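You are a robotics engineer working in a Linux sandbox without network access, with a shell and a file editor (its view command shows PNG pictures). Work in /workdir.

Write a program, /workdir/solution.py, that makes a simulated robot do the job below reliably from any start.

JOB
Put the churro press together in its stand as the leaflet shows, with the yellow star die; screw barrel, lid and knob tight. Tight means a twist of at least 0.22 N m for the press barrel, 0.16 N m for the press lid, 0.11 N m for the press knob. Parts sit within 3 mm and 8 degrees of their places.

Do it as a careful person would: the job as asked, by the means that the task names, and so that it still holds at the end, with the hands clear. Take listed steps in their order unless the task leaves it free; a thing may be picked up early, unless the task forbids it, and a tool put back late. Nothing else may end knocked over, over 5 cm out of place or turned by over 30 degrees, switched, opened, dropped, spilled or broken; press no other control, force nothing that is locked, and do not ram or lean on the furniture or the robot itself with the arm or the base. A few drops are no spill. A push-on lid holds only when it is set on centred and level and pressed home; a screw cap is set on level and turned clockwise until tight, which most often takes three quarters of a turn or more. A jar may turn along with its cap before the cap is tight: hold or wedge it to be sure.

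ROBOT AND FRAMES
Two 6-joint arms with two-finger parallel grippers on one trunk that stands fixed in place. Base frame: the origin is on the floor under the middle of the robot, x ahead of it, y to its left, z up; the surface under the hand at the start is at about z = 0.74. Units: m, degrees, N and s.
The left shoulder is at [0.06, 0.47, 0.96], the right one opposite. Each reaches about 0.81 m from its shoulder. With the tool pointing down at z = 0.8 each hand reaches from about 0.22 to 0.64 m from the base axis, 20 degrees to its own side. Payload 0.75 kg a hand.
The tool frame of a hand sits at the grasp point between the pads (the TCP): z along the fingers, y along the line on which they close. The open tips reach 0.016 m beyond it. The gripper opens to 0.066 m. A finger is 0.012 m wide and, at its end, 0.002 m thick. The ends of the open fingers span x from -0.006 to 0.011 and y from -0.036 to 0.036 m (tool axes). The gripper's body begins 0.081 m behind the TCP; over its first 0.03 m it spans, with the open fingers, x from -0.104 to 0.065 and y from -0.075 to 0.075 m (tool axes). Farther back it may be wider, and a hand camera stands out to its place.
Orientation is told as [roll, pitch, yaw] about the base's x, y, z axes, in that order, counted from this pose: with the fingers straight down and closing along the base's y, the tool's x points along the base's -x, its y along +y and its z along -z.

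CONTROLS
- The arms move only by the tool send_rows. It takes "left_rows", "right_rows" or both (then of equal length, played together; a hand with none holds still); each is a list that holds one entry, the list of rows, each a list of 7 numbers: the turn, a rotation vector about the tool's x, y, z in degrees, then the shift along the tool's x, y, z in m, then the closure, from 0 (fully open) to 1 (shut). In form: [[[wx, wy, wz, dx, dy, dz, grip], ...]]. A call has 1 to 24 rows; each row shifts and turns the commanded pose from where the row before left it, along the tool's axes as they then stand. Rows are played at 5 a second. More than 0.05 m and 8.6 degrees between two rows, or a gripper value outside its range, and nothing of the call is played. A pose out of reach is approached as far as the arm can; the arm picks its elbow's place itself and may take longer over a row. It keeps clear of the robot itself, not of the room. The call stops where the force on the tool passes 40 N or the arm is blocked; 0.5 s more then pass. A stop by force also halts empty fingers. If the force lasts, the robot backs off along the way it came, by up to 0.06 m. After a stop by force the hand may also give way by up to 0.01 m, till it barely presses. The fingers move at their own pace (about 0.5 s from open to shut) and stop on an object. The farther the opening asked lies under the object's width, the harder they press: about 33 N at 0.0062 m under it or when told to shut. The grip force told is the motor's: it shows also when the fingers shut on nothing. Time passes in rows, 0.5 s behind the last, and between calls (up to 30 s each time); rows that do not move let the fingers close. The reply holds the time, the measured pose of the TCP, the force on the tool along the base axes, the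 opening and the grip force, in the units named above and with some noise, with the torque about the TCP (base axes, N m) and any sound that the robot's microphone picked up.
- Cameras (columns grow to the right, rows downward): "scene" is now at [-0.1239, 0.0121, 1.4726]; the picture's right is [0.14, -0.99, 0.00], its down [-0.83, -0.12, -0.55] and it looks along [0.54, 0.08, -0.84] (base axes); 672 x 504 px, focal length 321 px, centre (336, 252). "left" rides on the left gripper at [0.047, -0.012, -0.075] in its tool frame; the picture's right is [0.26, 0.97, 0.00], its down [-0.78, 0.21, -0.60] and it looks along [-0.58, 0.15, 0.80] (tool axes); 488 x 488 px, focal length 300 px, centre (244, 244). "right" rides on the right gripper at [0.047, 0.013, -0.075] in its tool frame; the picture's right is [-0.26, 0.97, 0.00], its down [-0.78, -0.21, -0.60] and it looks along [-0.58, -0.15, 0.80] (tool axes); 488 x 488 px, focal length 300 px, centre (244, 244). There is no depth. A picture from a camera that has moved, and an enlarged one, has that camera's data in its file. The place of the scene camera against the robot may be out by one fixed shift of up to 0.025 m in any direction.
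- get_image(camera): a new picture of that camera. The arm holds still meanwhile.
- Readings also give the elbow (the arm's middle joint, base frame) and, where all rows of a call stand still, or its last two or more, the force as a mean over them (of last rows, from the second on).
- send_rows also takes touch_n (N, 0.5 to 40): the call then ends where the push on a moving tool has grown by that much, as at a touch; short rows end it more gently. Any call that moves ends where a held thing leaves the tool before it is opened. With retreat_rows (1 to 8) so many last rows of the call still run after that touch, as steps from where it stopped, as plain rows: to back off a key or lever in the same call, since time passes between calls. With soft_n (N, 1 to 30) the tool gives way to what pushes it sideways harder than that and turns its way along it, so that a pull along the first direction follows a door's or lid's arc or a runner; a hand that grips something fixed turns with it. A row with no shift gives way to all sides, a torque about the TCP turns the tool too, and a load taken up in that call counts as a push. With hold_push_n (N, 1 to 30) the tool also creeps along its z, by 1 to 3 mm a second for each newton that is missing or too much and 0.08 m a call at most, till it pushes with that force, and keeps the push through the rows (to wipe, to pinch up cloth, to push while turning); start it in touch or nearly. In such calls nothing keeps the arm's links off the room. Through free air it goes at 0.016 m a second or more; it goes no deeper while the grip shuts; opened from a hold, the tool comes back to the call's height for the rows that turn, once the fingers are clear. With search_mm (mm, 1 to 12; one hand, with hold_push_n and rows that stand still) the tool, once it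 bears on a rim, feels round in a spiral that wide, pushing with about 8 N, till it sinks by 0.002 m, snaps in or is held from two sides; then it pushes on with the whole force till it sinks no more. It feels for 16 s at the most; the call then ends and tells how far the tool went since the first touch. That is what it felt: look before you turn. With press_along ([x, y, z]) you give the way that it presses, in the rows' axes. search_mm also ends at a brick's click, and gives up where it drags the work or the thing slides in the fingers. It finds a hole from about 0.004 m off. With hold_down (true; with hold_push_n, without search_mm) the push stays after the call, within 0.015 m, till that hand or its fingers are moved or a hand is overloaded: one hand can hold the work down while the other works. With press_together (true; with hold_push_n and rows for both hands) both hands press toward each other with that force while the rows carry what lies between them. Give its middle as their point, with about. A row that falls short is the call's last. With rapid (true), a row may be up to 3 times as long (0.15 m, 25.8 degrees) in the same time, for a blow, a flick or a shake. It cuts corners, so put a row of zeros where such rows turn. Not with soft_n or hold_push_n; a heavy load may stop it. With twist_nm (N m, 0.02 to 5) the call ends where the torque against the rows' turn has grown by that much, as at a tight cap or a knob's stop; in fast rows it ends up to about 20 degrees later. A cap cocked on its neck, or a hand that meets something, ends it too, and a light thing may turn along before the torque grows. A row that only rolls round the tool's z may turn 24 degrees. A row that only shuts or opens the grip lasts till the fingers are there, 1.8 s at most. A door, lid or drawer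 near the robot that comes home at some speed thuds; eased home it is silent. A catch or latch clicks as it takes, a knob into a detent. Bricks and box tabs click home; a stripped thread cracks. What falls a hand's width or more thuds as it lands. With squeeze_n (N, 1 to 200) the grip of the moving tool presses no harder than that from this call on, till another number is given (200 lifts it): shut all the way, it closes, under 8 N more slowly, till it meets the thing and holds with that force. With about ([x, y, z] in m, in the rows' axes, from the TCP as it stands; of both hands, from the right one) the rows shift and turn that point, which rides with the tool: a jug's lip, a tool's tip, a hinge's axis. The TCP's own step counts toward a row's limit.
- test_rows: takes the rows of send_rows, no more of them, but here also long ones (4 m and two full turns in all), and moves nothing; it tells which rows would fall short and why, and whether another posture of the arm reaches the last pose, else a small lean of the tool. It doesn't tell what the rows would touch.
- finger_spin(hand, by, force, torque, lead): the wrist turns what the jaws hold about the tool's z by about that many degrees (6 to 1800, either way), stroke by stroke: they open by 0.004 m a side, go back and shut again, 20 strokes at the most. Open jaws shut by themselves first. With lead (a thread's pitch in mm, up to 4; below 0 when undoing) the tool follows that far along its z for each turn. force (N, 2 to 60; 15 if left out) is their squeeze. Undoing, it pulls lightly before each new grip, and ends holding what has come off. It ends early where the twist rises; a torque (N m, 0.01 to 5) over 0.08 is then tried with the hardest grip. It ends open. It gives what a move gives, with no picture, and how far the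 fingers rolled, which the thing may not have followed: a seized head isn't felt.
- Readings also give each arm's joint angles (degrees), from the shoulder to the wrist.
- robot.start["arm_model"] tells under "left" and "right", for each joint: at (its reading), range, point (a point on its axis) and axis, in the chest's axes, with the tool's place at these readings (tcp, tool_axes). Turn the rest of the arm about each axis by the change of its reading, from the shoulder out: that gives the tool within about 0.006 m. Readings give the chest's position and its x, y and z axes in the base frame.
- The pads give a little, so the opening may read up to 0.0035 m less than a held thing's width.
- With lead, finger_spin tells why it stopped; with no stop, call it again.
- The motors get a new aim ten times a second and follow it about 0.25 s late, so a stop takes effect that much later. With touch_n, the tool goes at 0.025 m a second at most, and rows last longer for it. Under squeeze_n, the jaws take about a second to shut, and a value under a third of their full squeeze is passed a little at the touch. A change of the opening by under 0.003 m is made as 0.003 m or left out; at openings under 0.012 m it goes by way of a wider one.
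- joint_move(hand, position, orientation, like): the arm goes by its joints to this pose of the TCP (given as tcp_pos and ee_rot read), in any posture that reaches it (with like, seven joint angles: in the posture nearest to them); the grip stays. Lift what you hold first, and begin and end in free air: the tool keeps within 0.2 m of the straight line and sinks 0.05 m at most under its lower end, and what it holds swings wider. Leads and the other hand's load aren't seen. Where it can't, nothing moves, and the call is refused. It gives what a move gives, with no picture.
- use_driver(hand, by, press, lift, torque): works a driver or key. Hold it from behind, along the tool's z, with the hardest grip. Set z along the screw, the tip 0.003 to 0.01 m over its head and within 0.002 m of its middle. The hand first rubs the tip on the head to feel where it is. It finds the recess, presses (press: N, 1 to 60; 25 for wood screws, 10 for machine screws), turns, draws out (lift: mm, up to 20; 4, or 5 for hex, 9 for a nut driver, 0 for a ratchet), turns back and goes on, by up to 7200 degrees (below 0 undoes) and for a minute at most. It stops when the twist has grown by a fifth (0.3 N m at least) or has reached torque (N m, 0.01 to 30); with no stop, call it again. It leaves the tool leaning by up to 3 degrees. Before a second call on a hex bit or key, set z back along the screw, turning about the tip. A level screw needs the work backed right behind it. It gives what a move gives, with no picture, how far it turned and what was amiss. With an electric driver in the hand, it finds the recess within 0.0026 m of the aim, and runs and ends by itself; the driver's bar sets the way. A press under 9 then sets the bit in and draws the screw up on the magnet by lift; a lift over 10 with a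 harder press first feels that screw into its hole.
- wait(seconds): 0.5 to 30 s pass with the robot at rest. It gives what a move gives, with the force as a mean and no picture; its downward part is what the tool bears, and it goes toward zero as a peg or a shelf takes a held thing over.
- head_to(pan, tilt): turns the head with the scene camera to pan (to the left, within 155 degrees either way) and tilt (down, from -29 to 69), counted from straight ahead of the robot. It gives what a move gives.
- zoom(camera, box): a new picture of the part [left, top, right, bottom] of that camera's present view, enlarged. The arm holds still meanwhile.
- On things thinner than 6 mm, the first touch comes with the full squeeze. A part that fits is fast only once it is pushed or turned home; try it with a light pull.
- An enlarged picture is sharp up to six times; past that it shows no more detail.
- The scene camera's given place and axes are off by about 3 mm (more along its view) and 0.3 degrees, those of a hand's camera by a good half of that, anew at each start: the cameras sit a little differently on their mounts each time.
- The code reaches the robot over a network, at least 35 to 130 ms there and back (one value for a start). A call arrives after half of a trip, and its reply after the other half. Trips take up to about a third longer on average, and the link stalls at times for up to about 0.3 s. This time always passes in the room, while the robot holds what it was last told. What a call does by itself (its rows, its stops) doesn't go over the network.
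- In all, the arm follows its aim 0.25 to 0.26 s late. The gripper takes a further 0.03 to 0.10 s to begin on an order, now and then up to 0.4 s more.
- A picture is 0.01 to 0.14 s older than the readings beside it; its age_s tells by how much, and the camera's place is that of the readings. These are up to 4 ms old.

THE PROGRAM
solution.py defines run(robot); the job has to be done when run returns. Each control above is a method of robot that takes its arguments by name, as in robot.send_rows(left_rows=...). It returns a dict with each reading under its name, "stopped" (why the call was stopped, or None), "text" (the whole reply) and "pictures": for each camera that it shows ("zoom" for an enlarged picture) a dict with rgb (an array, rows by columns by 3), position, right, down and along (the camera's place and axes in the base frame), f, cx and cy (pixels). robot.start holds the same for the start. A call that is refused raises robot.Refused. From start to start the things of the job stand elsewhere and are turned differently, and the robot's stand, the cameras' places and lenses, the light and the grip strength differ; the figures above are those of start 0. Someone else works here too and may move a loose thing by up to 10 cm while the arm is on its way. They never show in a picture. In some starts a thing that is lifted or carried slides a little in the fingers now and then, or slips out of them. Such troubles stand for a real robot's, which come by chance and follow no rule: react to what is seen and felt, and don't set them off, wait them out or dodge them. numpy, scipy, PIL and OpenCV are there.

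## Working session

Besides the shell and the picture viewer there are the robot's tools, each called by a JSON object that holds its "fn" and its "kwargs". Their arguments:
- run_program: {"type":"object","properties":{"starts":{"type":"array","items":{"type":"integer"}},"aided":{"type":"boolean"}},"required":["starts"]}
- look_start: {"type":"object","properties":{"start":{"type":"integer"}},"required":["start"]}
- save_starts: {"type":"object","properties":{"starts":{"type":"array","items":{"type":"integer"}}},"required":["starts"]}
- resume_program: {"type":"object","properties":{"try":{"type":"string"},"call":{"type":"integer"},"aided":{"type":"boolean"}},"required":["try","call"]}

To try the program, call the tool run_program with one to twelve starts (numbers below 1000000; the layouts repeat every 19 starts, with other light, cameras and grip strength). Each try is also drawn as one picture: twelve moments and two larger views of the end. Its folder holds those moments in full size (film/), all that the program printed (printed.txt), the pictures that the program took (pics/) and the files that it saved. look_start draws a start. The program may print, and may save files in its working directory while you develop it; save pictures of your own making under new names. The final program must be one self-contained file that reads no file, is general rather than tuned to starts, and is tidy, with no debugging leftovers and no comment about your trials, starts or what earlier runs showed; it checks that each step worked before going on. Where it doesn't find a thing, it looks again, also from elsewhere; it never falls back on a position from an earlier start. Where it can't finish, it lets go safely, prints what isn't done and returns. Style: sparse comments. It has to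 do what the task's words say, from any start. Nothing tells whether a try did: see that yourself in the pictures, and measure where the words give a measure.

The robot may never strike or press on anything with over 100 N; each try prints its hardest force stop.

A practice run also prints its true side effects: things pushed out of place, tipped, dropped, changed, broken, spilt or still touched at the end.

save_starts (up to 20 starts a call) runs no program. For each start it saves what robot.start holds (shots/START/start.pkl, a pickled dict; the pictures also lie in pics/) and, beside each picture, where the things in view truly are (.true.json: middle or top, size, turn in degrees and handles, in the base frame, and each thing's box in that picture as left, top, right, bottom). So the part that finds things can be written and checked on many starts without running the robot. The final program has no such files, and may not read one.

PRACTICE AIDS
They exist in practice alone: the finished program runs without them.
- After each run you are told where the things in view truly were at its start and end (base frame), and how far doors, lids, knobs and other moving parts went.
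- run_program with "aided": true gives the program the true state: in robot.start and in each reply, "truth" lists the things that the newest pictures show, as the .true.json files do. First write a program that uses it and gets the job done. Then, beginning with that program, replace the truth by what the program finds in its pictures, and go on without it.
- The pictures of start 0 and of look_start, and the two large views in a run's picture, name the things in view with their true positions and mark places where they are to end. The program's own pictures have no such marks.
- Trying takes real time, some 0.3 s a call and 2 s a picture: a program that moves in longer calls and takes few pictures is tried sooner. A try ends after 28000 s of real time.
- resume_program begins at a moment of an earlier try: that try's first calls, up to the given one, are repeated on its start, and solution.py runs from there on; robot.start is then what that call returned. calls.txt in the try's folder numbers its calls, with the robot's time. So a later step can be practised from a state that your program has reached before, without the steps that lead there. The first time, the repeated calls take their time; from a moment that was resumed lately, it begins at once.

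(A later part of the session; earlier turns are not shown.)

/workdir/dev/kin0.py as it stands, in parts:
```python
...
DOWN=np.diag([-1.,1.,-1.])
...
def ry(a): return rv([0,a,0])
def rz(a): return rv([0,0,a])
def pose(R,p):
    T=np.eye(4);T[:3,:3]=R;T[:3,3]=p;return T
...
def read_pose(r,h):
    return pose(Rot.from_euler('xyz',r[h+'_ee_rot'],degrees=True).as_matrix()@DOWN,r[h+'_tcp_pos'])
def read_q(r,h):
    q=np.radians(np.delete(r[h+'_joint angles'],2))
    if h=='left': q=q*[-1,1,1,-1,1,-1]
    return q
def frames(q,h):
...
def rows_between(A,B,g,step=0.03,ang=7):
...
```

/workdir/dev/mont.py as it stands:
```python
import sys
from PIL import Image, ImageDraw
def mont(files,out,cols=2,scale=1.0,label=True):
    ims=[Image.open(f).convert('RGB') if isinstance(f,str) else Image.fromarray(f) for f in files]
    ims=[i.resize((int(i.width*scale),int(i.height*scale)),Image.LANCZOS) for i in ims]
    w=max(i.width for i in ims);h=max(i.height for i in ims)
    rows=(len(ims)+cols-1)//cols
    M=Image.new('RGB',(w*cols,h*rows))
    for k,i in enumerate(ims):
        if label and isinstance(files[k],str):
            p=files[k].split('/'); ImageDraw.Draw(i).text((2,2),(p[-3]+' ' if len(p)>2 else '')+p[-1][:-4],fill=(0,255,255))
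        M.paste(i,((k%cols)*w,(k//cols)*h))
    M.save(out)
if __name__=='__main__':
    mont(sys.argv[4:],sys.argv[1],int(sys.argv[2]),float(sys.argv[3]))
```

```bash
cd /workdir; cat runs/$(ls runs | tail -1)/printed.txt | head -48
```

```text
/workdir/runs/003_start0 2
zero     t=  0.8 e=[-0.3 -0.3  0. ] er=[-0.2  0.1  0.1] p=[0.3612, 0.2099, 0.9968] F=[-1.8, -0.1, -0.6] M=[0.06, -0.1, 0.0] fk=[-0.1  0.2 -0. ] 
zero     t=  1.7 e=[-0.3 -0.3  0. ] er=[-0.2  0.1  0.1] p=[0.3612, 0.2099, 0.9968] F=[-1.6, 0.7, -0.6] M=[0.07, -0.09, -0.01] fk=[-0.1  0.2 -0. ] 
zero     t=  2.5 e=[-0.3 -0.3  0. ] er=[-0.2  0.1  0.1] p=[0.3612, 0.2099, 0.9968] F=[-1.8, 1.3, -0.3] M=[0.04, -0.11, 0.07] fk=[-0.1  0.2 -0. ] 
go       t=  4.3 e=[-1.8  1.4  4.7] er=[-0.1 -0.2  0.7] p=[0.3982, 0.1514, 0.8847] F=[-12.4, 12.7, 0.7] M=[0.17, 0.29, 0.05] fk=[-0.2  0.1 -0. ] 
zero     t=  5.2 e=[-0.4  0.   3.7] er=[-0.1 -0.1  0.4] p=[0.3996, 0.15, 0.8837] F=[-13.0, 12.5, -0.9] M=[-0.26, -0.2, 0.05] fk=[-0.2  0.1 -0.2] 
zero     t=  6.0 e=[-0.4  0.   3.7] er=[-0.1 -0.1  0.4] p=[0.3996, 0.15, 0.8837] F=[-12.7, 13.2, -1.5] M=[-0.3, -0.25, 0.05] fk=[-0.2  0.1 -0.2] 
zero     t=  6.9 e=[-0.4  0.   3.7] er=[-0.1 -0.1  0.4] p=[0.3996, 0.15, 0.8837] F=[-12.0, 13.1, -0.2] M=[-0.29, -0.17, 0.06] fk=[-0.2  0.1 -0.2] 
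wait     t= 10.5 e=[-0.4 -0.1  3.7] er=[-0.1 -0.1  0.4] p=[0.3996, 0.1499, 0.8837] F=[-12.8, 12.6, -1.0] M=[-0.24, -0.23, 0.04] fk=[-0.2  0.2 -0.2] 
x+       t= 11.4 e=[-0.8 -0.6  3.9] er=[-0.1 -0.1  0.3] p=[0.4002, 0.1494, 0.8839] F=[-13.9, 12.4, -1.7] M=[-0.29, -0.21, 0.07] fk=[-0.2  0.2  0.2] 
x+       t= 12.3 e=[-1.6 -0.8  3.6] er=[-0.1 -0.1  0.2] p=[0.4004, 0.1492, 0.8836] F=[-13.2, 12.3, -1.3] M=[-0.25, -0.2, 0.08] fk=[-0.1  0.1  0.2] 
x+       t= 13.2 e=[-2.2 -0.7  3.4] er=[-0.1 -0.1  0.1] p=[0.4008, 0.1493, 0.8834] F=[-12.7, 10.3, 0.0] M=[-0.08, -0.06, 0.08] fk=[-0.4 -0.1  0.1] 
x+       t= 14.1 e=[-2.  -1.2  4.1] er=[-0.1 -0.2  0.1] p=[0.402, 0.1488, 0.8841] F=[-13.7, 11.5, -0.1] M=[-0.27, -0.19, 0.07] fk=[ 0.1 -0.  -0.3] 
x+       t= 14.9 e=[-1.6 -0.5  3.2] er=[-0.1 -0.1  0.1] p=[0.4034, 0.1495, 0.8832] F=[-14.1, 11.5, -0.6] M=[-0.24, -0.14, 0.07] fk=[0.1 0.2 0.2] 
x+       t= 15.8 e=[-1.2 -1.4  3.8] er=[-0.1 -0.2  0.1] p=[0.4048, 0.1486, 0.8838] F=[-13.6, 12.1, -1.0] M=[-0.31, -0.18, -0.01] fk=[-0.2  0.1  0.4] 
x+       t= 16.6 e=[-2.2 -1.4  3.7] er=[-0.1 -0.2  0.1] p=[0.4048, 0.1486, 0.8837] F=[-13.3, 12.4, -1.4] M=[-0.28, -0.2, 0.05] fk=[-0.2  0.1  0.5] 
x+       t= 17.4 e=[-1.9 -2.2  3.3] er=[-0.1 -0.1  0.1] p=[0.4061, 0.1478, 0.8833] F=[-14.3, 12.6, -0.9] M=[-0.27, -0.22, 0.06] fk=[0.1 0.5 0.4] 
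x-       t= 18.3 e=[-0.9 -2.1  3.3] er=[-0.1 -0.1  0.1] p=[0.4061, 0.1479, 0.8833] F=[-9.5, 8.8, -0.3] M=[-0.26, -0.17, 0.02] fk=[0.1 0.4 0.4] 
x-       t= 19.1 e=[ 0.1 -2.1  3.3] er=[-0.1 -0.1  0.1] p=[0.4061, 0.1479, 0.8833] F=[0.2, 0.4, 2.3] M=[-0.02, 0.06, -0.01] fk=[0.1 0.4 0.4] 
x-       t= 20.0 e=[ 1.1 -2.1  3.3] er=[-0.1 -0.1  0.1] p=[0.4061, 0.1479, 0.8833] F=[0.1, -0.3, 2.2] M=[0.0, 0.06, 0.01] fk=[0.1 0.4 0.4] 
x-       t= 20.8 e=[ 2.1 -2.   3.2] er=[-0.1 -0.1  0.1] p=[0.4061, 0.148, 0.8832] F=[4.5, -3.9, 3.7] M=[0.09, 0.15, -0.02] fk=[0.1 0.3 0.5] 
x-       t= 21.7 e=[ 1.8 -0.8  1.2] er=[0.1 0.1 0.1] p=[0.4048, 0.1492, 0.8812] F=[6.6, -5.7, 3.9] M=[0.2, 0.26, -0.02] fk=[0.1 0.3 0.1] 
x-       t= 22.5 e=[ 2.5 -1.1  1.1] er=[0.1 0.1 0.1] p=[0.4045, 0.1489, 0.8811] F=[6.4, -5.0, 2.1] M=[0.07, 0.13, 0.0] fk=[-0.1 -0.   0.2] 
x-       t= 23.4 e=[ 1.7 -0.1 -0.8] er=[0.3 0.3 0.1] p=[0.4027, 0.1499, 0.8792] F=[8.5, -6.7, 1.8] M=[0.2, 0.28, -0.01] fk=[0.3 0.2 0.1] 
x-       t= 24.2 e=[ 2.7 -0.1 -0.9] er=[0.3 0.3 0.1] p=[0.4027, 0.1499, 0.8791] F=[8.0, -7.3, 1.6] M=[0.19, 0.33, 0.02] fk=[0.3 0.2 0.2] 
y+       t= 25.0 e=[ 1.8 -0.8 -1.8] er=[0.3 0.4 0.1] p=[0.4018, 0.1502, 0.8782] F=[10.1, -6.8, 1.4] M=[0.17, 0.33, -0.03] fk=[-0.2  0.1  0.2] 
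y+       t= 25.9 e=[ 0.9 -0.9 -3.4] er=[0.5 0.5 0.1] p=[0.4009, 0.1511, 0.8766] F=[9.2, -9.0, 1.3] M=[0.18, 0.29, 0.04] fk=[-0.4  0.2 -0.1] 
y+       t= 26.8 e=[ 0.1 -1.3 -4.8] er=[0.5 0.6 0.1] p=[0.4001, 0.1517, 0.8752] F=[11.0, -10.0, 0.6] M=[0.2, 0.24, 0.05] fk=[ 0.1 -0.1  0.3] 
y+       t= 27.6 e=[-0.2 -1.4 -5.5] er=[0.6 0.7 0.1] p=[0.3998, 0.1526, 0.8745] F=[9.8, -10.5, 0.8] M=[0.2, 0.29, 0.04] fk=[-0.1 -0.4  0.1] 
y+       t= 28.7 e=[-1.1 -1.  -7.1] er=[0.8 0.9 0.1] p=[0.3989, 0.154, 0.8729] F=[12.2, -12.5, -0.7] M=[0.21, 0.28, 0.06] fk=[-0.3  0.3 -0.2] 
y+       t= 29.5 e=[-0.9 -1.8 -7.1] er=[0.8 0.9 0.1] p=[0.3991, 0.1542, 0.8729] F=[10.8, -9.2, -0.9] M=[0.2, 0.32, -0.01] fk=[ 0.   0.7 -0.2] 
y+       t= 30.4 e=[-1.2 -1.1 -8.7] er=[1.  1.  0.1] p=[0.3988, 0.1559, 0.8713] F=[12.9, -12.1, -2.3] M=[0.2, 0.26, 0.06] fk=[ 0.1  0.3 -0. ] 
y+       t= 31.2 e=[-1.2 -0.7 -9.6] er=[1.  1.1 0.1] p=[0.3988, 0.1573, 0.8704] F=[12.7, -13.3, -1.3] M=[0.21, 0.33, 0.08] fk=[-0.2  0.2 -0.1] 
y-       t= 32.1 e=[-1.1  0.3 -9.6] er=[1.  1.1 0.1] p=[0.3989, 0.1573, 0.8704] F=[9.7, -9.4, -2.2] M=[0.16, 0.21, 0.05] fk=[-0.  -0.  -0.1] 
y-       t= 33.0 e=[-1.1  1.2 -9.6] er=[1.  1.1 0.1] p=[0.3989, 0.1572, 0.8704] F=[4.5, -4.4, -4.0] M=[0.05, 0.12, 0.07] fk=[-0.   0.1 -0.1] 
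y-       t= 33.8 e=[-1.1  2.3 -9.6] er=[1.  1.1 0.1] p=[0.3989, 0.1573, 0.8704] F=[3.6, -3.1, -2.9] M=[-0.01, 0.1, -0.03] fk=[-0.  -0.  -0.1] 
y-       t= 34.7 e=[-1.5  2.8 -9.6] er=[1.  1.1 0.1] p=[0.3985, 0.1568, 0.8704] F=[-0.5, 1.2, -5.6] M=[-0.07, -0.07, 0.0] fk=[-0.2 -0.1 -0.1] 
y-       t= 35.5 e=[-1.5  3.6 -9.7] er=[1.  1.1 0.1] p=[0.3985, 0.1566, 0.8703] F=[-3.7, 4.5, -5.2] M=[-0.21, -0.14, -0.01] fk=[-0.2  0.1  0. ] 
y-       t= 36.4 e=[-1.7  2.1 -8.1] er=[0.8 0.9 0.1] p=[0.3983, 0.1541, 0.8719] F=[-5.1, 5.1, -5.5] M=[-0.29, -0.2, 0.01] fk=[0.4 0.1 0.3] 
y-       t= 37.2 e=[-0.8  2.5 -7.1] er=[0.6 0.8 0.1] p=[0.3992, 0.1535, 0.8729] F=[-7.3, 5.9, -5.7] M=[-0.28, -0.22, 0.01] fk=[ 0.3 -0.1  0.2] 
y-       t= 38.1 e=[-0.2  1.4 -5.3] er=[0.5 0.6 0.1] p=[0.3998, 0.1514, 0.8747] F=[-6.7, 7.0, -5.2] M=[-0.29, -0.2, -0.01] fk=[-0.3 -0.2  0.3] 
z+       t= 38.9 e=[-0.7  1.  -6.2] er=[0.5 0.6 0.1] p=[0.3993, 0.151, 0.8748] F=[-5.0, 5.1, -3.8] M=[-0.28, -0.22, 0.03] fk=[-0.   0.4  0.2] 
z+       t= 39.8 e=[-1.2  1.3 -7. ] er=[0.6 0.7 0.1] p=[0.3988, 0.1513, 0.875] F=[-3.3, 3.6, -5.0] M=[-0.27, -0.21, 0.0] fk=[0.2 0.4 0. ] 
z+       t= 40.6 e=[-1.4  1.5 -7.7] er=[0.7 0.8 0.1] p=[0.3986, 0.1515, 0.8753] F=[-5.8, 5.3, -6.0] M=[-0.29, -0.2, -0.01] fk=[0.3 0.3 0.2] 
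z+       t= 41.5 e=[-1.8  1.8 -8.9] er=[0.8 0.9 0.1] p=[0.3982, 0.1518, 0.8751] F=[-5.2, 5.4, -5.9] M=[-0.31, -0.19, -0.02] fk=[0.2 0.4 0.4] 
z+       t= 42.3 e=[-1.9  1.9 -9.5] er=[0.9 0.9 0.1] p=[0.3981, 0.1519, 0.8755] F=[-4.8, 4.0, -6.1] M=[-0.28, -0.25, 0.02] fk=[0.4 0.2 0.5] 
z+       t= 43.1 e=[ -2.1   2.  -10.5] er=[1.  1.  0.1] p=[0.3979, 0.152, 0.8755] F=[-4.5, 4.2, -5.4] M=[-0.29, -0.24, 0.0] fk=[0.4 0.3 0.5] 
z+       t= 44.0 e=[ -2.    2.  -10.3] er=[1.  1.1 0.1] p=[0.398, 0.152, 0.8767] F=[-3.9, 3.7, -5.9] M=[-0.3, -0.21, 0.0] fk=[-0.2 -0.3  0.3] 
```

```bash
cd /workdir; cat >> dev/kin0.py <<'EOF'
UPPER=np.hypot(0.05955,0.3);BEND=np.arctan2(0.05955,0.3)
def wrap(a): return (a+np.pi)%(2*np.pi)-np.pi
def ik(T,h,near=None):
    s=1 if h=='left' else -1
    w=T[:3,3]-0.1997*T[:3,2]-[0.06,0.47*s,0.96]
    q1=np.arctan2(w[1],w[0]);r=np.hypot(w[0],w[1]);d=np.hypot(r,w[2])
    if d>UPPER+0.3: return None
    a=np.arccos((UPPER**2+d*d-0.09)/(2*UPPER*d));e=np.arccos((UPPER**2+0.09-d*d)/(0.6*UPPER))
    q2=np.arctan2(r,w[2])-a-BEND;q3=np.pi-e+BEND
    M=(rz(q1)@ry(q2+q3-np.pi/2)).T@T[:3,:3]@ry(-np.pi/2)
    q4,q5,q6=Rot.from_matrix(M).as_euler('XYX')
    if abs(q4)>np.pi/2+0.6: q4,q5,q6=wrap(q4+np.pi),-q5,wrap(q6+np.pi)
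    return np.array([q1,q2,q3,q4,q5,q6])
def project(pic,P):
    d=np.asarray(P)-pic['position']
    z=d@pic['along']
    return np.stack([pic['cx']+pic['f']*(d@pic['right'])/z,pic['cy']+pic['f']*(d@pic['down'])/z],-1)
class Bot:
    def __init__(s,robot):
        s.robot=robot;s.r=dict(robot.start);s.C={h:read_pose(s.r,h) for h in('left','right')};s.g={'left':0,'right':0};s.log=[];s.n=0
        s.truth={t['name']:t for t in s.r.get('truth',[])}
    def call(s,name,tag='',**k):
        r=getattr(s.robot,name)(**k);s.n+=1
        s.r.update({a:b for a,b in r.items() if a!='pictures'})
        for t in r.get('truth',[]): s.truth[t['name']]=t
        s.log.append(dict(n=s.n,name=name,tag=tag,k={a:b for a,b in k.items() if 'rows' not in a},r=dict(s.r),C={h:s.C[h].copy() for h in s.C}))
        return r
    def save(s): pickle.dump(s.log,open('log.pkl','wb'))
    def go(s,h,B,g=None,step=0.03,ang=7,still=1,**k):
        if g is not None: s.g[h]=g
        rows=rows_between(s.C[h],B,s.g[h],step,ang)+[[0,0,0,0,0,0,s.g[h]]]*still;s.C[h]=B.copy()
        for i in range(0,len(rows),24):
            r=s.call('send_rows',**{h+'_rows':[rows[i:i+24]]},**k)
            if r['stopped']: print('STOP',r['stopped']);break
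        return r
    def T(s,h): return read_pose(s.r,h)
    def pic(s,cam,tag=''): return s.call('get_image',tag,camera=cam)['pictures'][cam]
    def zoom(s,cam,c,half,tag=''):
        W,H=(672,504) if cam=='scene' else (488,488)
        hx,hy=half*W/H,half
        x=float(np.clip(c[0],hx,W-hx));y=float(np.clip(c[1],hy,H-hy))
        return s.call('zoom',tag,camera=cam,box=[x-hx,y-hy,x+hx,y+hy])['pictures']['zoom']
def look_pose(h,P,d,yaw=None,pitch=0):
    s=1 if h=='left' else -1
    if yaw is None: yaw=np.arctan2(P[1]-0.47*s,P[0]-0.06)
    R=rz(yaw)@ry(-pitch)@DOWN
    c=np.array([0.047,-0.012*s,-0.075]);a=np.array([-0.58,0.15*s,0.8])
    return pose(R,np.array(P)-R@(c+a*d))
EOF
cat dev/kin0.py > solution.py; cat >> solution.py <<'EOF'
def run(robot):
    b=Bot(robot);t0=time.time()
    def err(h):
        print(h,np.degrees(ik(b.C[h],h)).round(1),np.degrees(ik(b.T(h),h)-ik(b.C[h],h)).round(2),((b.T(h)-b.C[h])[:3,3]*1000).round(1),round(time.time()-t0),b.r['clock'])
    for h,names in (('left',['press stand','nozzle ring','sealing ring','star die']),('right',['press barrel','press lid','press knob','handle bar','press piston'])):
        for n in names:
            t=b.truth[n];P=np.array(t['centre']);P[2]=t['foot_top_z'][1]-0.01
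            for d,pitch in((0.19,0),(0.24,0.55)):
                B=look_pose(h,P,d,pitch=pitch)
                if ik(B,h) is None: print('no ik',n);continue
                if h=='right' and (pitch or n=='press knob') and n not in('press piston',): 
                    B=look_pose(h,P,0.30,pitch=0.3,yaw=0.3)
                U=b.C[h].copy();U[2,3]=max(U[2,3],0.97 if h=='right' else 0.86);b.go(h,U,still=0)
                U=B.copy();U[2,3]=max(U[2,3],0.97 if h=='right' else 0.86);b.go(h,U,still=0)
                b.go(h,B);err(h)
                p=b.pic(h,n)
                b.zoom(h,(244,244),150 if n in('press stand','handle bar') else 75,n)
        s=1 if h=='left' else -1
        U=b.C[h].copy();U[2,3]=1.0;b.go(h,U,still=0)
        b.go(h,pose(DOWN,[0.28,0.3*s,1.0]))
    b.save()
EOF
```

```text
(no output)
```

{"fn": "run_program", "kwargs": {"starts": [3,1], "aided": true}}

```text
start 3: the program ran to its end; ended at 89 s after 94 calls; force stops 0; side effects: none; picture: runs/004_start3/film.png
truly, at the start (base frame, m): press stand middle [0.329, -0.011, 0.765], turned -3.0 degrees; nozzle ring middle [0.452, 0.164, 0.758], turned 47.0 degrees; star die middle [0.343, 0.23, 0.758], turned -90.0 degrees; sealing ring middle [0.433, 0.28, 0.756], turned -90.0 degrees; press piston middle [0.424, -0.428, 0.838], turned -12.0 degrees; handle bar middle [0.338, -0.21, 0.754], turned -90.0 degrees; press barrel middle [0.444, -0.146, 0.811], turned -69.0 degrees; press lid middle [0.292, -0.417, 0.751], turned 98.0 degrees; press knob middle [0.479, -0.425, 0.753], turned -166.0 degrees; flat die middle [0.343, 0.15, 0.758], turned -90.0 degrees; nozzle tray middle [0.388, 0.23, 0.749], turned -90.0 degrees; round die middle [0.343, 0.31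, 0.758], turned -90.0 degrees; churro press leaflet middle [0.687, -0.044, 0.873], turned -93.0 degrees; barrel tray middle [0.388, -0.25, 0.749], turned -90.0 degrees
truly, at the end (base frame, m): press stand middle [0.264, 0.018, 0.765], turned -2.0 degrees; nozzle ring middle [0.452, 0.164, 0.758], turned 47.0 degrees; star die middle [0.343, 0.23, 0.758], turned -90.0 degrees; sealing ring middle [0.433, 0.28, 0.756], turned -90.0 degrees; press piston middle [0.424, -0.428, 0.838], turned -12.0 degrees; handle bar middle [0.338, -0.21, 0.754], turned -90.0 degrees; press barrel middle [0.444, -0.146, 0.811], turned -69.0 degrees; press lid middle [0.292, -0.417, 0.751], turned 98.0 degrees; press knob middle [0.479, -0.425, 0.753], turned -166.0 degrees; round die middle [0.343, 0.31, 0.758], turned -90.0 degrees; flat die middle [0.343, 0.15, 0.758], turned -90.0 degrees; nozzle tray middle [0.388, 0.23, 0.749], turned -90.0 degrees; barrel tray middle [0.388, -0.25, 0.749], turned -90.0 degrees
left [-62.7  33.1  80.7   0.   66.2  -1.9] [ 0.05  0.92 -0.07  0.18 -0.04 -0.41] [ 0.3  1.5 -7.5] 3 4.3
left [-65.3  12.7 129.5  20.    6.8 -23.7] [-0.01 -1.28 -0.59  0.95  0.91 -1.11] [ 3.2 -3.5 10.8] 8 8.1
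left [-40.2  26.   97.8  -0.   56.2  -2.2] [-0.14 -1.14 -0.12 -0.42 -0.05  0.22] [ 1.1 -3.9  9.2] 13 12.2
left [-43.4  10.  141.4 -45.5  -4.   40.8] [  0.22  -5.52  -0.99  88.15   7.65 -88.1 ] [ 3.  -2.6 29.1] 17 16.0
left [-29.7  15.9 117.9  -0.   46.2  -2.7] [ 0.08 -3.41 -1.43 -0.86  3.82  0.74] [ 2.5 -3.5 26.9] 21 20.4
left [-34.8   4.3 157.4 -17.6 -13.6  10.5] [  0.76 -14.39  -2.3   68.55  17.54 -68.3 ] [ 4.7 -3.  52.2] 25 24.8
left [-43.4   7.8 128.1  -0.   44.1  -3.1] [ 0.38 -7.18 -3.4  -0.3   9.37  0.36] [ 3.3 -1.4 52.2] 30 29.2
left [-51.   -4.6 166.4 -23.7 -14.   13.9] [  0.49 -18.29  -3.04  61.93  22.65 -60.99] [ 4.  -3.  52.3] 33 33.3
right [42.3 18.4 87.7 -0.  73.9  2.2] [-0.09 -0.27 -0.54 -0.43  0.43  0.28] [ 2.3 -0.8  4.8] 41 42.4
right [ 61.6  -3.8 110.5 -13.6  61.5  49.7] [-0.11  1.72 -0.45 -0.38  0.51 -0.07] [ 2.3  0.  -8.6] 44 46.4
right [ 18.3 -12.8 155.    0.   37.8   5.4] [ 0.39 -0.92 -0.47 -0.34  0.31  0.73] [4.2 1.9 4.4] 49 51.8
right [ 78.7 -78.7 171.4 -15.3  79.2  63.3] [-21.18   4.94 -19.21   4.34   9.38 -23.67] [ 8.   1.3 97.9] 52 56.2
right [  2.7 -18.1 148.9   7.9  32.8 -20.5] [  0.38  -9.99 -14.09  -3.29  23.9    4.84] [ 7.9  0.5 98.7] 57 61.7
right [  2.7 -18.1 148.9   7.9  32.8 -20.5] [  0.18 -10.23 -14.16  -3.09  24.37   4.37] [ 6.7  0.2 99.8] 61 65.9
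right [ 46.1   9.9 126.3   0.   43.8   3. ] [ -1.2  -10.63  -9.16  -0.21  20.19  -0.82] [ 8.8 -1.5 98.5] 66 71.4
right [ 77.6  -9.7 142.2 -23.   41.1  77. ] [ -2.64 -10.76 -12.11   6.9   21.12 -12.32] [10.2  0.8 97.6] 70 76.6
right [  9.7  -9.3 111.4   0.   77.9   3.1] [  0.22   0.72 -18.75  -0.38  18.45   0.56] [ 7.4  1.2 93.7] 75 82.0
right [ 17.7 -44.4 147.6  -8.   46.1  15.1] [ -1.18   1.67 -19.34   2.18  18.86  -3.74] [10.5 -0.  94.1] 79 85.9

start 1: the program ran to its end; ended at 86 s after 94 calls; force stops 0; side effects: none; picture: runs/004_start1/film.png
truly, at the start (base frame, m): press stand middle [0.458, 0.028, 0.765], turned -96.0 degrees; nozzle ring middle [0.472, 0.235, 0.758], turned -54.0 degrees; star die middle [0.305, 0.298, 0.749], turned 177.0 degrees; sealing ring middle [0.483, 0.33, 0.756], turned -90.0 degrees; press piston middle [0.557, -0.294, 0.838], turned 165.0 degrees; handle bar middle [0.403, -0.188, 0.754], turned 61.0 degrees; press barrel middle [0.491, -0.102, 0.811], turned 19.0 degrees; press lid middle [0.499, -0.204, 0.757], turned 58.0 degrees; press knob middle [0.33, -0.34, 0.753], turned 135.0 degrees; barrel tray middle [0.438, -0.2, 0.749], turned -90.0 degrees; flat die middle [0.393, 0.2, 0.758], turned -90.0 degrees; nozzle tray middle [0.438, 0.28, 0.749], turned -90.0 degrees; round die middle [0.393, 0.36, 0.758], turned -90.0 degrees
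truly, at the end (base frame, m): press stand middle [0.458, 0.028, 0.765], turned -96.0 degrees; nozzle ring middle [0.472, 0.235, 0.758], turned -54.0 degrees; star die middle [0.305, 0.298, 0.749], turned 177.0 degrees; sealing ring middle [0.483, 0.33, 0.756], turned -90.0 degrees; press piston middle [0.557, -0.294, 0.838], turned 165.0 degrees; handle bar middle [0.403, -0.188, 0.754], turned 61.0 degrees; press barrel middle [0.491, -0.102, 0.811], turned 19.0 degrees; press lid middle [0.499, -0.204, 0.757], turned 58.0 degrees; press knob middle [0.33, -0.34, 0.753], turned 135.0 degrees; flat die middle [0.393, 0.2, 0.758], turned -90.0 degrees; nozzle tray middle [0.438, 0.28, 0.749], turned -90.0 degrees; round die middle [0.393, 0.36, 0.758], turned -90.0 degrees; barrel tray middle [0.438, -0.2, 0.749], turned -90.0 degrees; churro press leaflet middle [0.731, 0.042, 0.873], turned -82.0 degrees
left [-49.8  41.8  64.8  -0.   73.3  -1.8] [-0.31 -0.32 -0.12 -0.21  0.44 -0.45] [-2.9 -2.   3.6] 3 4.3
left [-51.9  18.4 119.7  11.1  10.7 -14.3] [ 0.03 -0.59 -0.63 -0.74  0.41  0.63] [ 2.7 -3.4  7.3] 8 8.1
left [-32.   22.5 103.8   0.   53.7  -2.3] [-0.06 -0.74  0.15 -1.07 -0.35  0.48] [-0.3 -3.9  4.7] 12 12.0
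left [-35.7   7.3 146.1 -33.1  -5.7  27.9] [   0.17   -5.34   -1.43  101.09    8.48 -101.67] [ 4.5 -4.2 27.1] 16 16.4
left [-20.8  19.7 111.6  -0.   48.8  -2.5] [-14.96  -9.21  29.99 -40.11 -53.47  35.63] [-60.8 -65.  -15.6] 20 19.8
left [-25.1   7.1 152.1 -18.7 -11.1  12.6] [-10.8   -4.04  -6.61  99.76  13.92 -99.72] [ -5.9 -69.7  29.8] 24 23.7
left [-39.1  -1.4 143.4  -0.   37.9  -4. ] [  3.11  11.32  -1.81 -47.31 -41.75  44.43] [110.1 -51.9 -14.6] 27 27.4
left [-58.6  -9.2 179.7 -32.1 -23.1   9.7] [ 22.18  11.71 -34.16  95.92  26.47 -79.8 ] [157.1 -77.3  31.2] 31 31.1
right [42.4 31.3 66.8  0.  81.8  1.9] [-0.01 -0.94  0.19 -0.34 -0.34  0.13] [ 1.3 -0.5  7.3] 38 39.8
right [ 58.6   7.4  96.7 -12.6  63.4  45.9] [-0.01  1.4  -0.14 -0.55  0.14  0.28] [ 1.9 -0.3 -9.5] 41 43.5
right [33.3 28.7 93.4 -0.  57.8  2.1] [ 0.05 -0.71 -0.56 -0.27  0.38  0.1 ] [3.3 1.6 8.1] 45 48.2
right [ 47.5   3.4 125.2 -14.3  37.3  40.6] [ 0.01 -0.58 -0.55 -0.57  0.39  0.18] [3.2 1.5 6.4] 49 53.1
right [ 66.2 -41.3 162.8 -17.4  48.3  59.5] [ 0.11 -0.21 -0.18 -1.29 -0.85  0.68] [4.  3.5 2.8] 54 58.5
right [ 66.2 -41.3 162.8 -17.4  48.3  59.5] [ 0.01 -1.06 -0.2  -1.   -0.09  0.37] [3.5 2.1 4.4] 58 62.6
right [ 41.9  19.  111.7  -0.   49.3   2.5] [ 0.11 -0.92  0.04 -0.45 -0.1   0.33] [1.9 1.1 6. ] 62 68.3
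right [ 65.   -2.4 134.  -20.6  38.5  63. ] [-0.05 -0.36 -0.36 -1.01 -0.15  0.76] [3.6 2.6 4.3] 67 73.5
right [21.5 21.4 71.5  0.  87.1  2. ] [ 0.39 -0.7   0.89 -0.21 -0.48  0.2 ] [-2.9  1.4  1. ] 72 78.8
right [ 24.3  -9.7 122.8  -4.4  35.5   7.7] [-0.26  0.98 -0.26  0.34  0.06 -0.64] [ 1.7 -0.5 -5.2] 75 82.4
```

```bash
cd /workdir; ls -la --time-style=full-iso runs/004_start*/{solution.py,printed.txt}; python3 - <<'EOF'
import sys; sys.path.insert(0,'dev')
from kin0 import *
for s in (3,1):
    L=pickle.load(open(f'runs/004_start{s}/log.pkl','rb'))
    for e in L:
        if e['name']=='send_rows':
            x=[l for l in e['r']['text'].split('\n') if not l.startswith(('left_','right_','clock','chest','head')) and 'joints allow' not in l]
            if x:
                h='left' if 'left' in x[0] else 'right'
                print(s,e['n'],x,e['r'][h+'_tcp_pos'],e['r'][h+'_joint angles'],frames(read_q(e['r'],h),h)[4][:3,3])
print(L[3]['r']['text'])
EOF
python3 dev/mont.py v/a.png 4 0.75 $(ls runs/004_start1/pics/*.png | tail -n +4 | head -16)
```

```text
-rw-r--r-- 1 agent agent 1926 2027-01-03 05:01:31.465175644 +0000 runs/004_start1/printed.txt
-rw-r--r-- 1 agent agent 5325 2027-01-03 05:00:15.386232888 +0000 runs/004_start1/solution.py
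-rw-r--r-- 1 agent agent 1965 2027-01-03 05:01:34.793972305 +0000 runs/004_start3/printed.txt
-rw-r--r-- 1 agent agent 5325 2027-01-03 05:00:15.640593390 +0000 runs/004_start3/solution.py
3 18 ["left hand out of reach, approached as far as the arm can: row 2 (row 2: the arm can't take that pose from this posture; short by 0.02 m and 0.0 degrees)"] [0.3301, 0.2285, 0.8407] [43.2, 4.4, 0.0, 140.4, -42.3, 3.7, 46.9] [0.2461 0.2952 1.0094]
3 28 ["left hand out of reach, approached as far as the arm can: row 2 (row 2: the arm can't take that pose from this posture; short by 0.005 m and 0.0 degrees)"] [0.3023, 0.319, 0.8518] [34.0, -10.1, 0.0, 155.1, -49.9, 4.0, 56.7] [0.2076 0.3704 1.02  ]
3 59 ["right hand out of reach, approached as far as the arm can: row 4 (row 4: the arm would meet the robot's body; short by 0.007 m and 1.0 degrees)"] [0.1282, -0.4337, 0.971] [57.4, -73.4, 0.0, 152.0, -10.9, 88.6, 39.9] [ 0.0727 -0.4501  1.1621]
3 60 ["right hand out of reach, approached as far as the arm can: row 1 (row 1: the arm would meet the robot's body; short by 0.023 m and 0.0 degrees)"] [0.1278, -0.4344, 0.97] [57.6, -73.7, 0.0, 152.2, -11.0, 88.7, 39.7] [ 0.0722 -0.4508  1.1612]
1 18 ["left hand out of reach, approached as far as the arm can: row 2 (row 2: the arm can't take that pose from this posture; short by 0.021 m and 0.0 degrees)"] [0.3432, 0.2792, 0.8387] [35.5, 1.9, 0.0, 144.7, -66.5, 2.9, 72.3] [0.251  0.3338 1.0074]
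1 21 ["left hand out of reach, approached as far as the arm can: row 1 (row 1: the arm can't take that pose from this posture; short by 0.022 m and 0.0 degrees)"] [0.3414, 0.279, 0.8377] [35.7, 2.0, 0.0, 144.9, -67.0, 2.9, 72.7] [0.2499 0.3336 1.0064]
1 22 ["left hand out of reach, approached as far as the arm can: row 1 (row 1: the arm can't take that pose from this posture; short by 0.018 m and 6.0 degrees)"] [0.3409, 0.2795, 0.8373] [35.7, 1.9, 0.0, 144.9, -63.2, 3.0, 69.1] [0.2498 0.3336 1.0068]
1 27 ["left hand out of reach, approached as far as the arm can: row 1 (row 1: the arm can't take that pose from this posture; short by 0.014 m and 6.0 degrees)"] [0.3368, 0.2817, 0.8293] [35.8, 3.1, 0.0, 145.5, -78.8, 2.8, 84.8] [0.2482 0.3343 1.0003]
1 28 ["left hand out of reach, approached as far as the arm can: row 1 (row 1: the arm can't take that pose from this posture; short by 0.017 m and 0.0 degrees)"] [0.3369, 0.2814, 0.8294] [35.9, 3.1, 0.0, 145.5, -80.6, 2.8, 86.6] [0.2479 0.334  1.0003]
1 31 ["left hand out of reach, approached as far as the arm can: row 1 (row 1: the arm can't take that pose from this posture; short by 0.016 m and 0.0 degrees)"] [0.3366, 0.2812, 0.8299] [36.0, 3.0, 0.0, 145.5, -78.0, 2.9, 83.9] [0.2476 0.3337 1.0007]
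1 32 ["left hand out of reach, approached as far as the arm can: row 1 (row 1: the arm can't take that pose from this posture; short by 0.015 m and 5.0 degrees)"] [0.3337, 0.2821, 0.8287] [36.3, 2.8, 0.0, 145.4, -60.3, 3.4, 65.6] [0.2472 0.3325 1.0018]
1 37 ["left hand out of reach, approached as far as the arm can: row 1 (row 1: the arm can't take that pose from this posture; short by 0.014 m and 6.0 degrees)"] [0.3328, 0.2824, 0.8299] [36.3, 2.5, 0.0, 145.5, -55.3, 3.6, 61.4] [0.2466 0.3329 1.0027]
1 38 ["left hand out of reach, approached as far as the arm can: row 1 (row 1: the arm can't take that pose from this posture; short by 0.017 m and 0.0 degrees)"] [0.3339, 0.2814, 0.8308] [36.3, 2.5, 0.0, 145.5, -62.0, 3.4, 68.2] [0.2466 0.3329 1.0027]
taken
```

View /workdir/v/a.png

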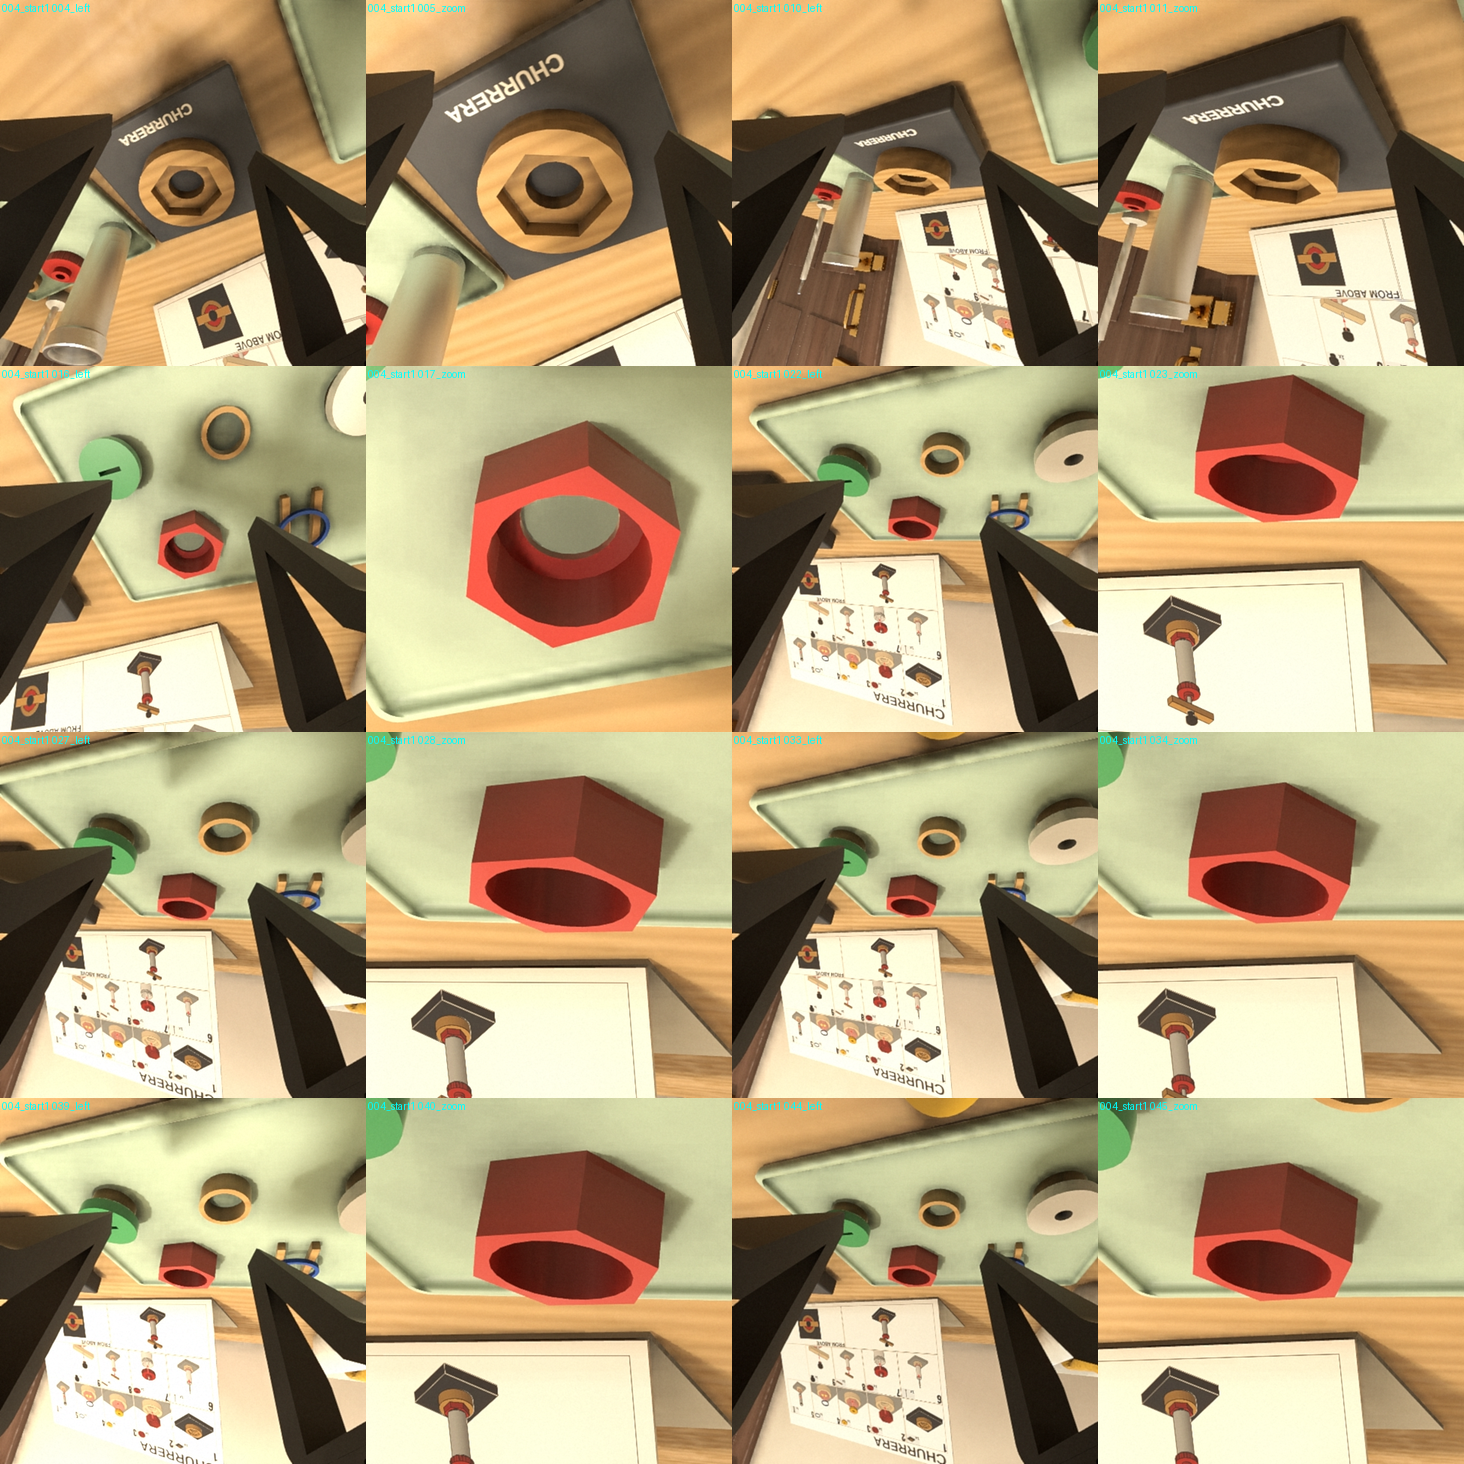

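```bash
cd /workdir; python3 dev/mont.py v/a.png 4 0.75 $(ls runs/004_start1/pics/*zoom.png | tail -n +9 ) $(ls runs/004_start3/pics/*zoom.png | sed -n '5p;7p')
```

```text
(no output)
```

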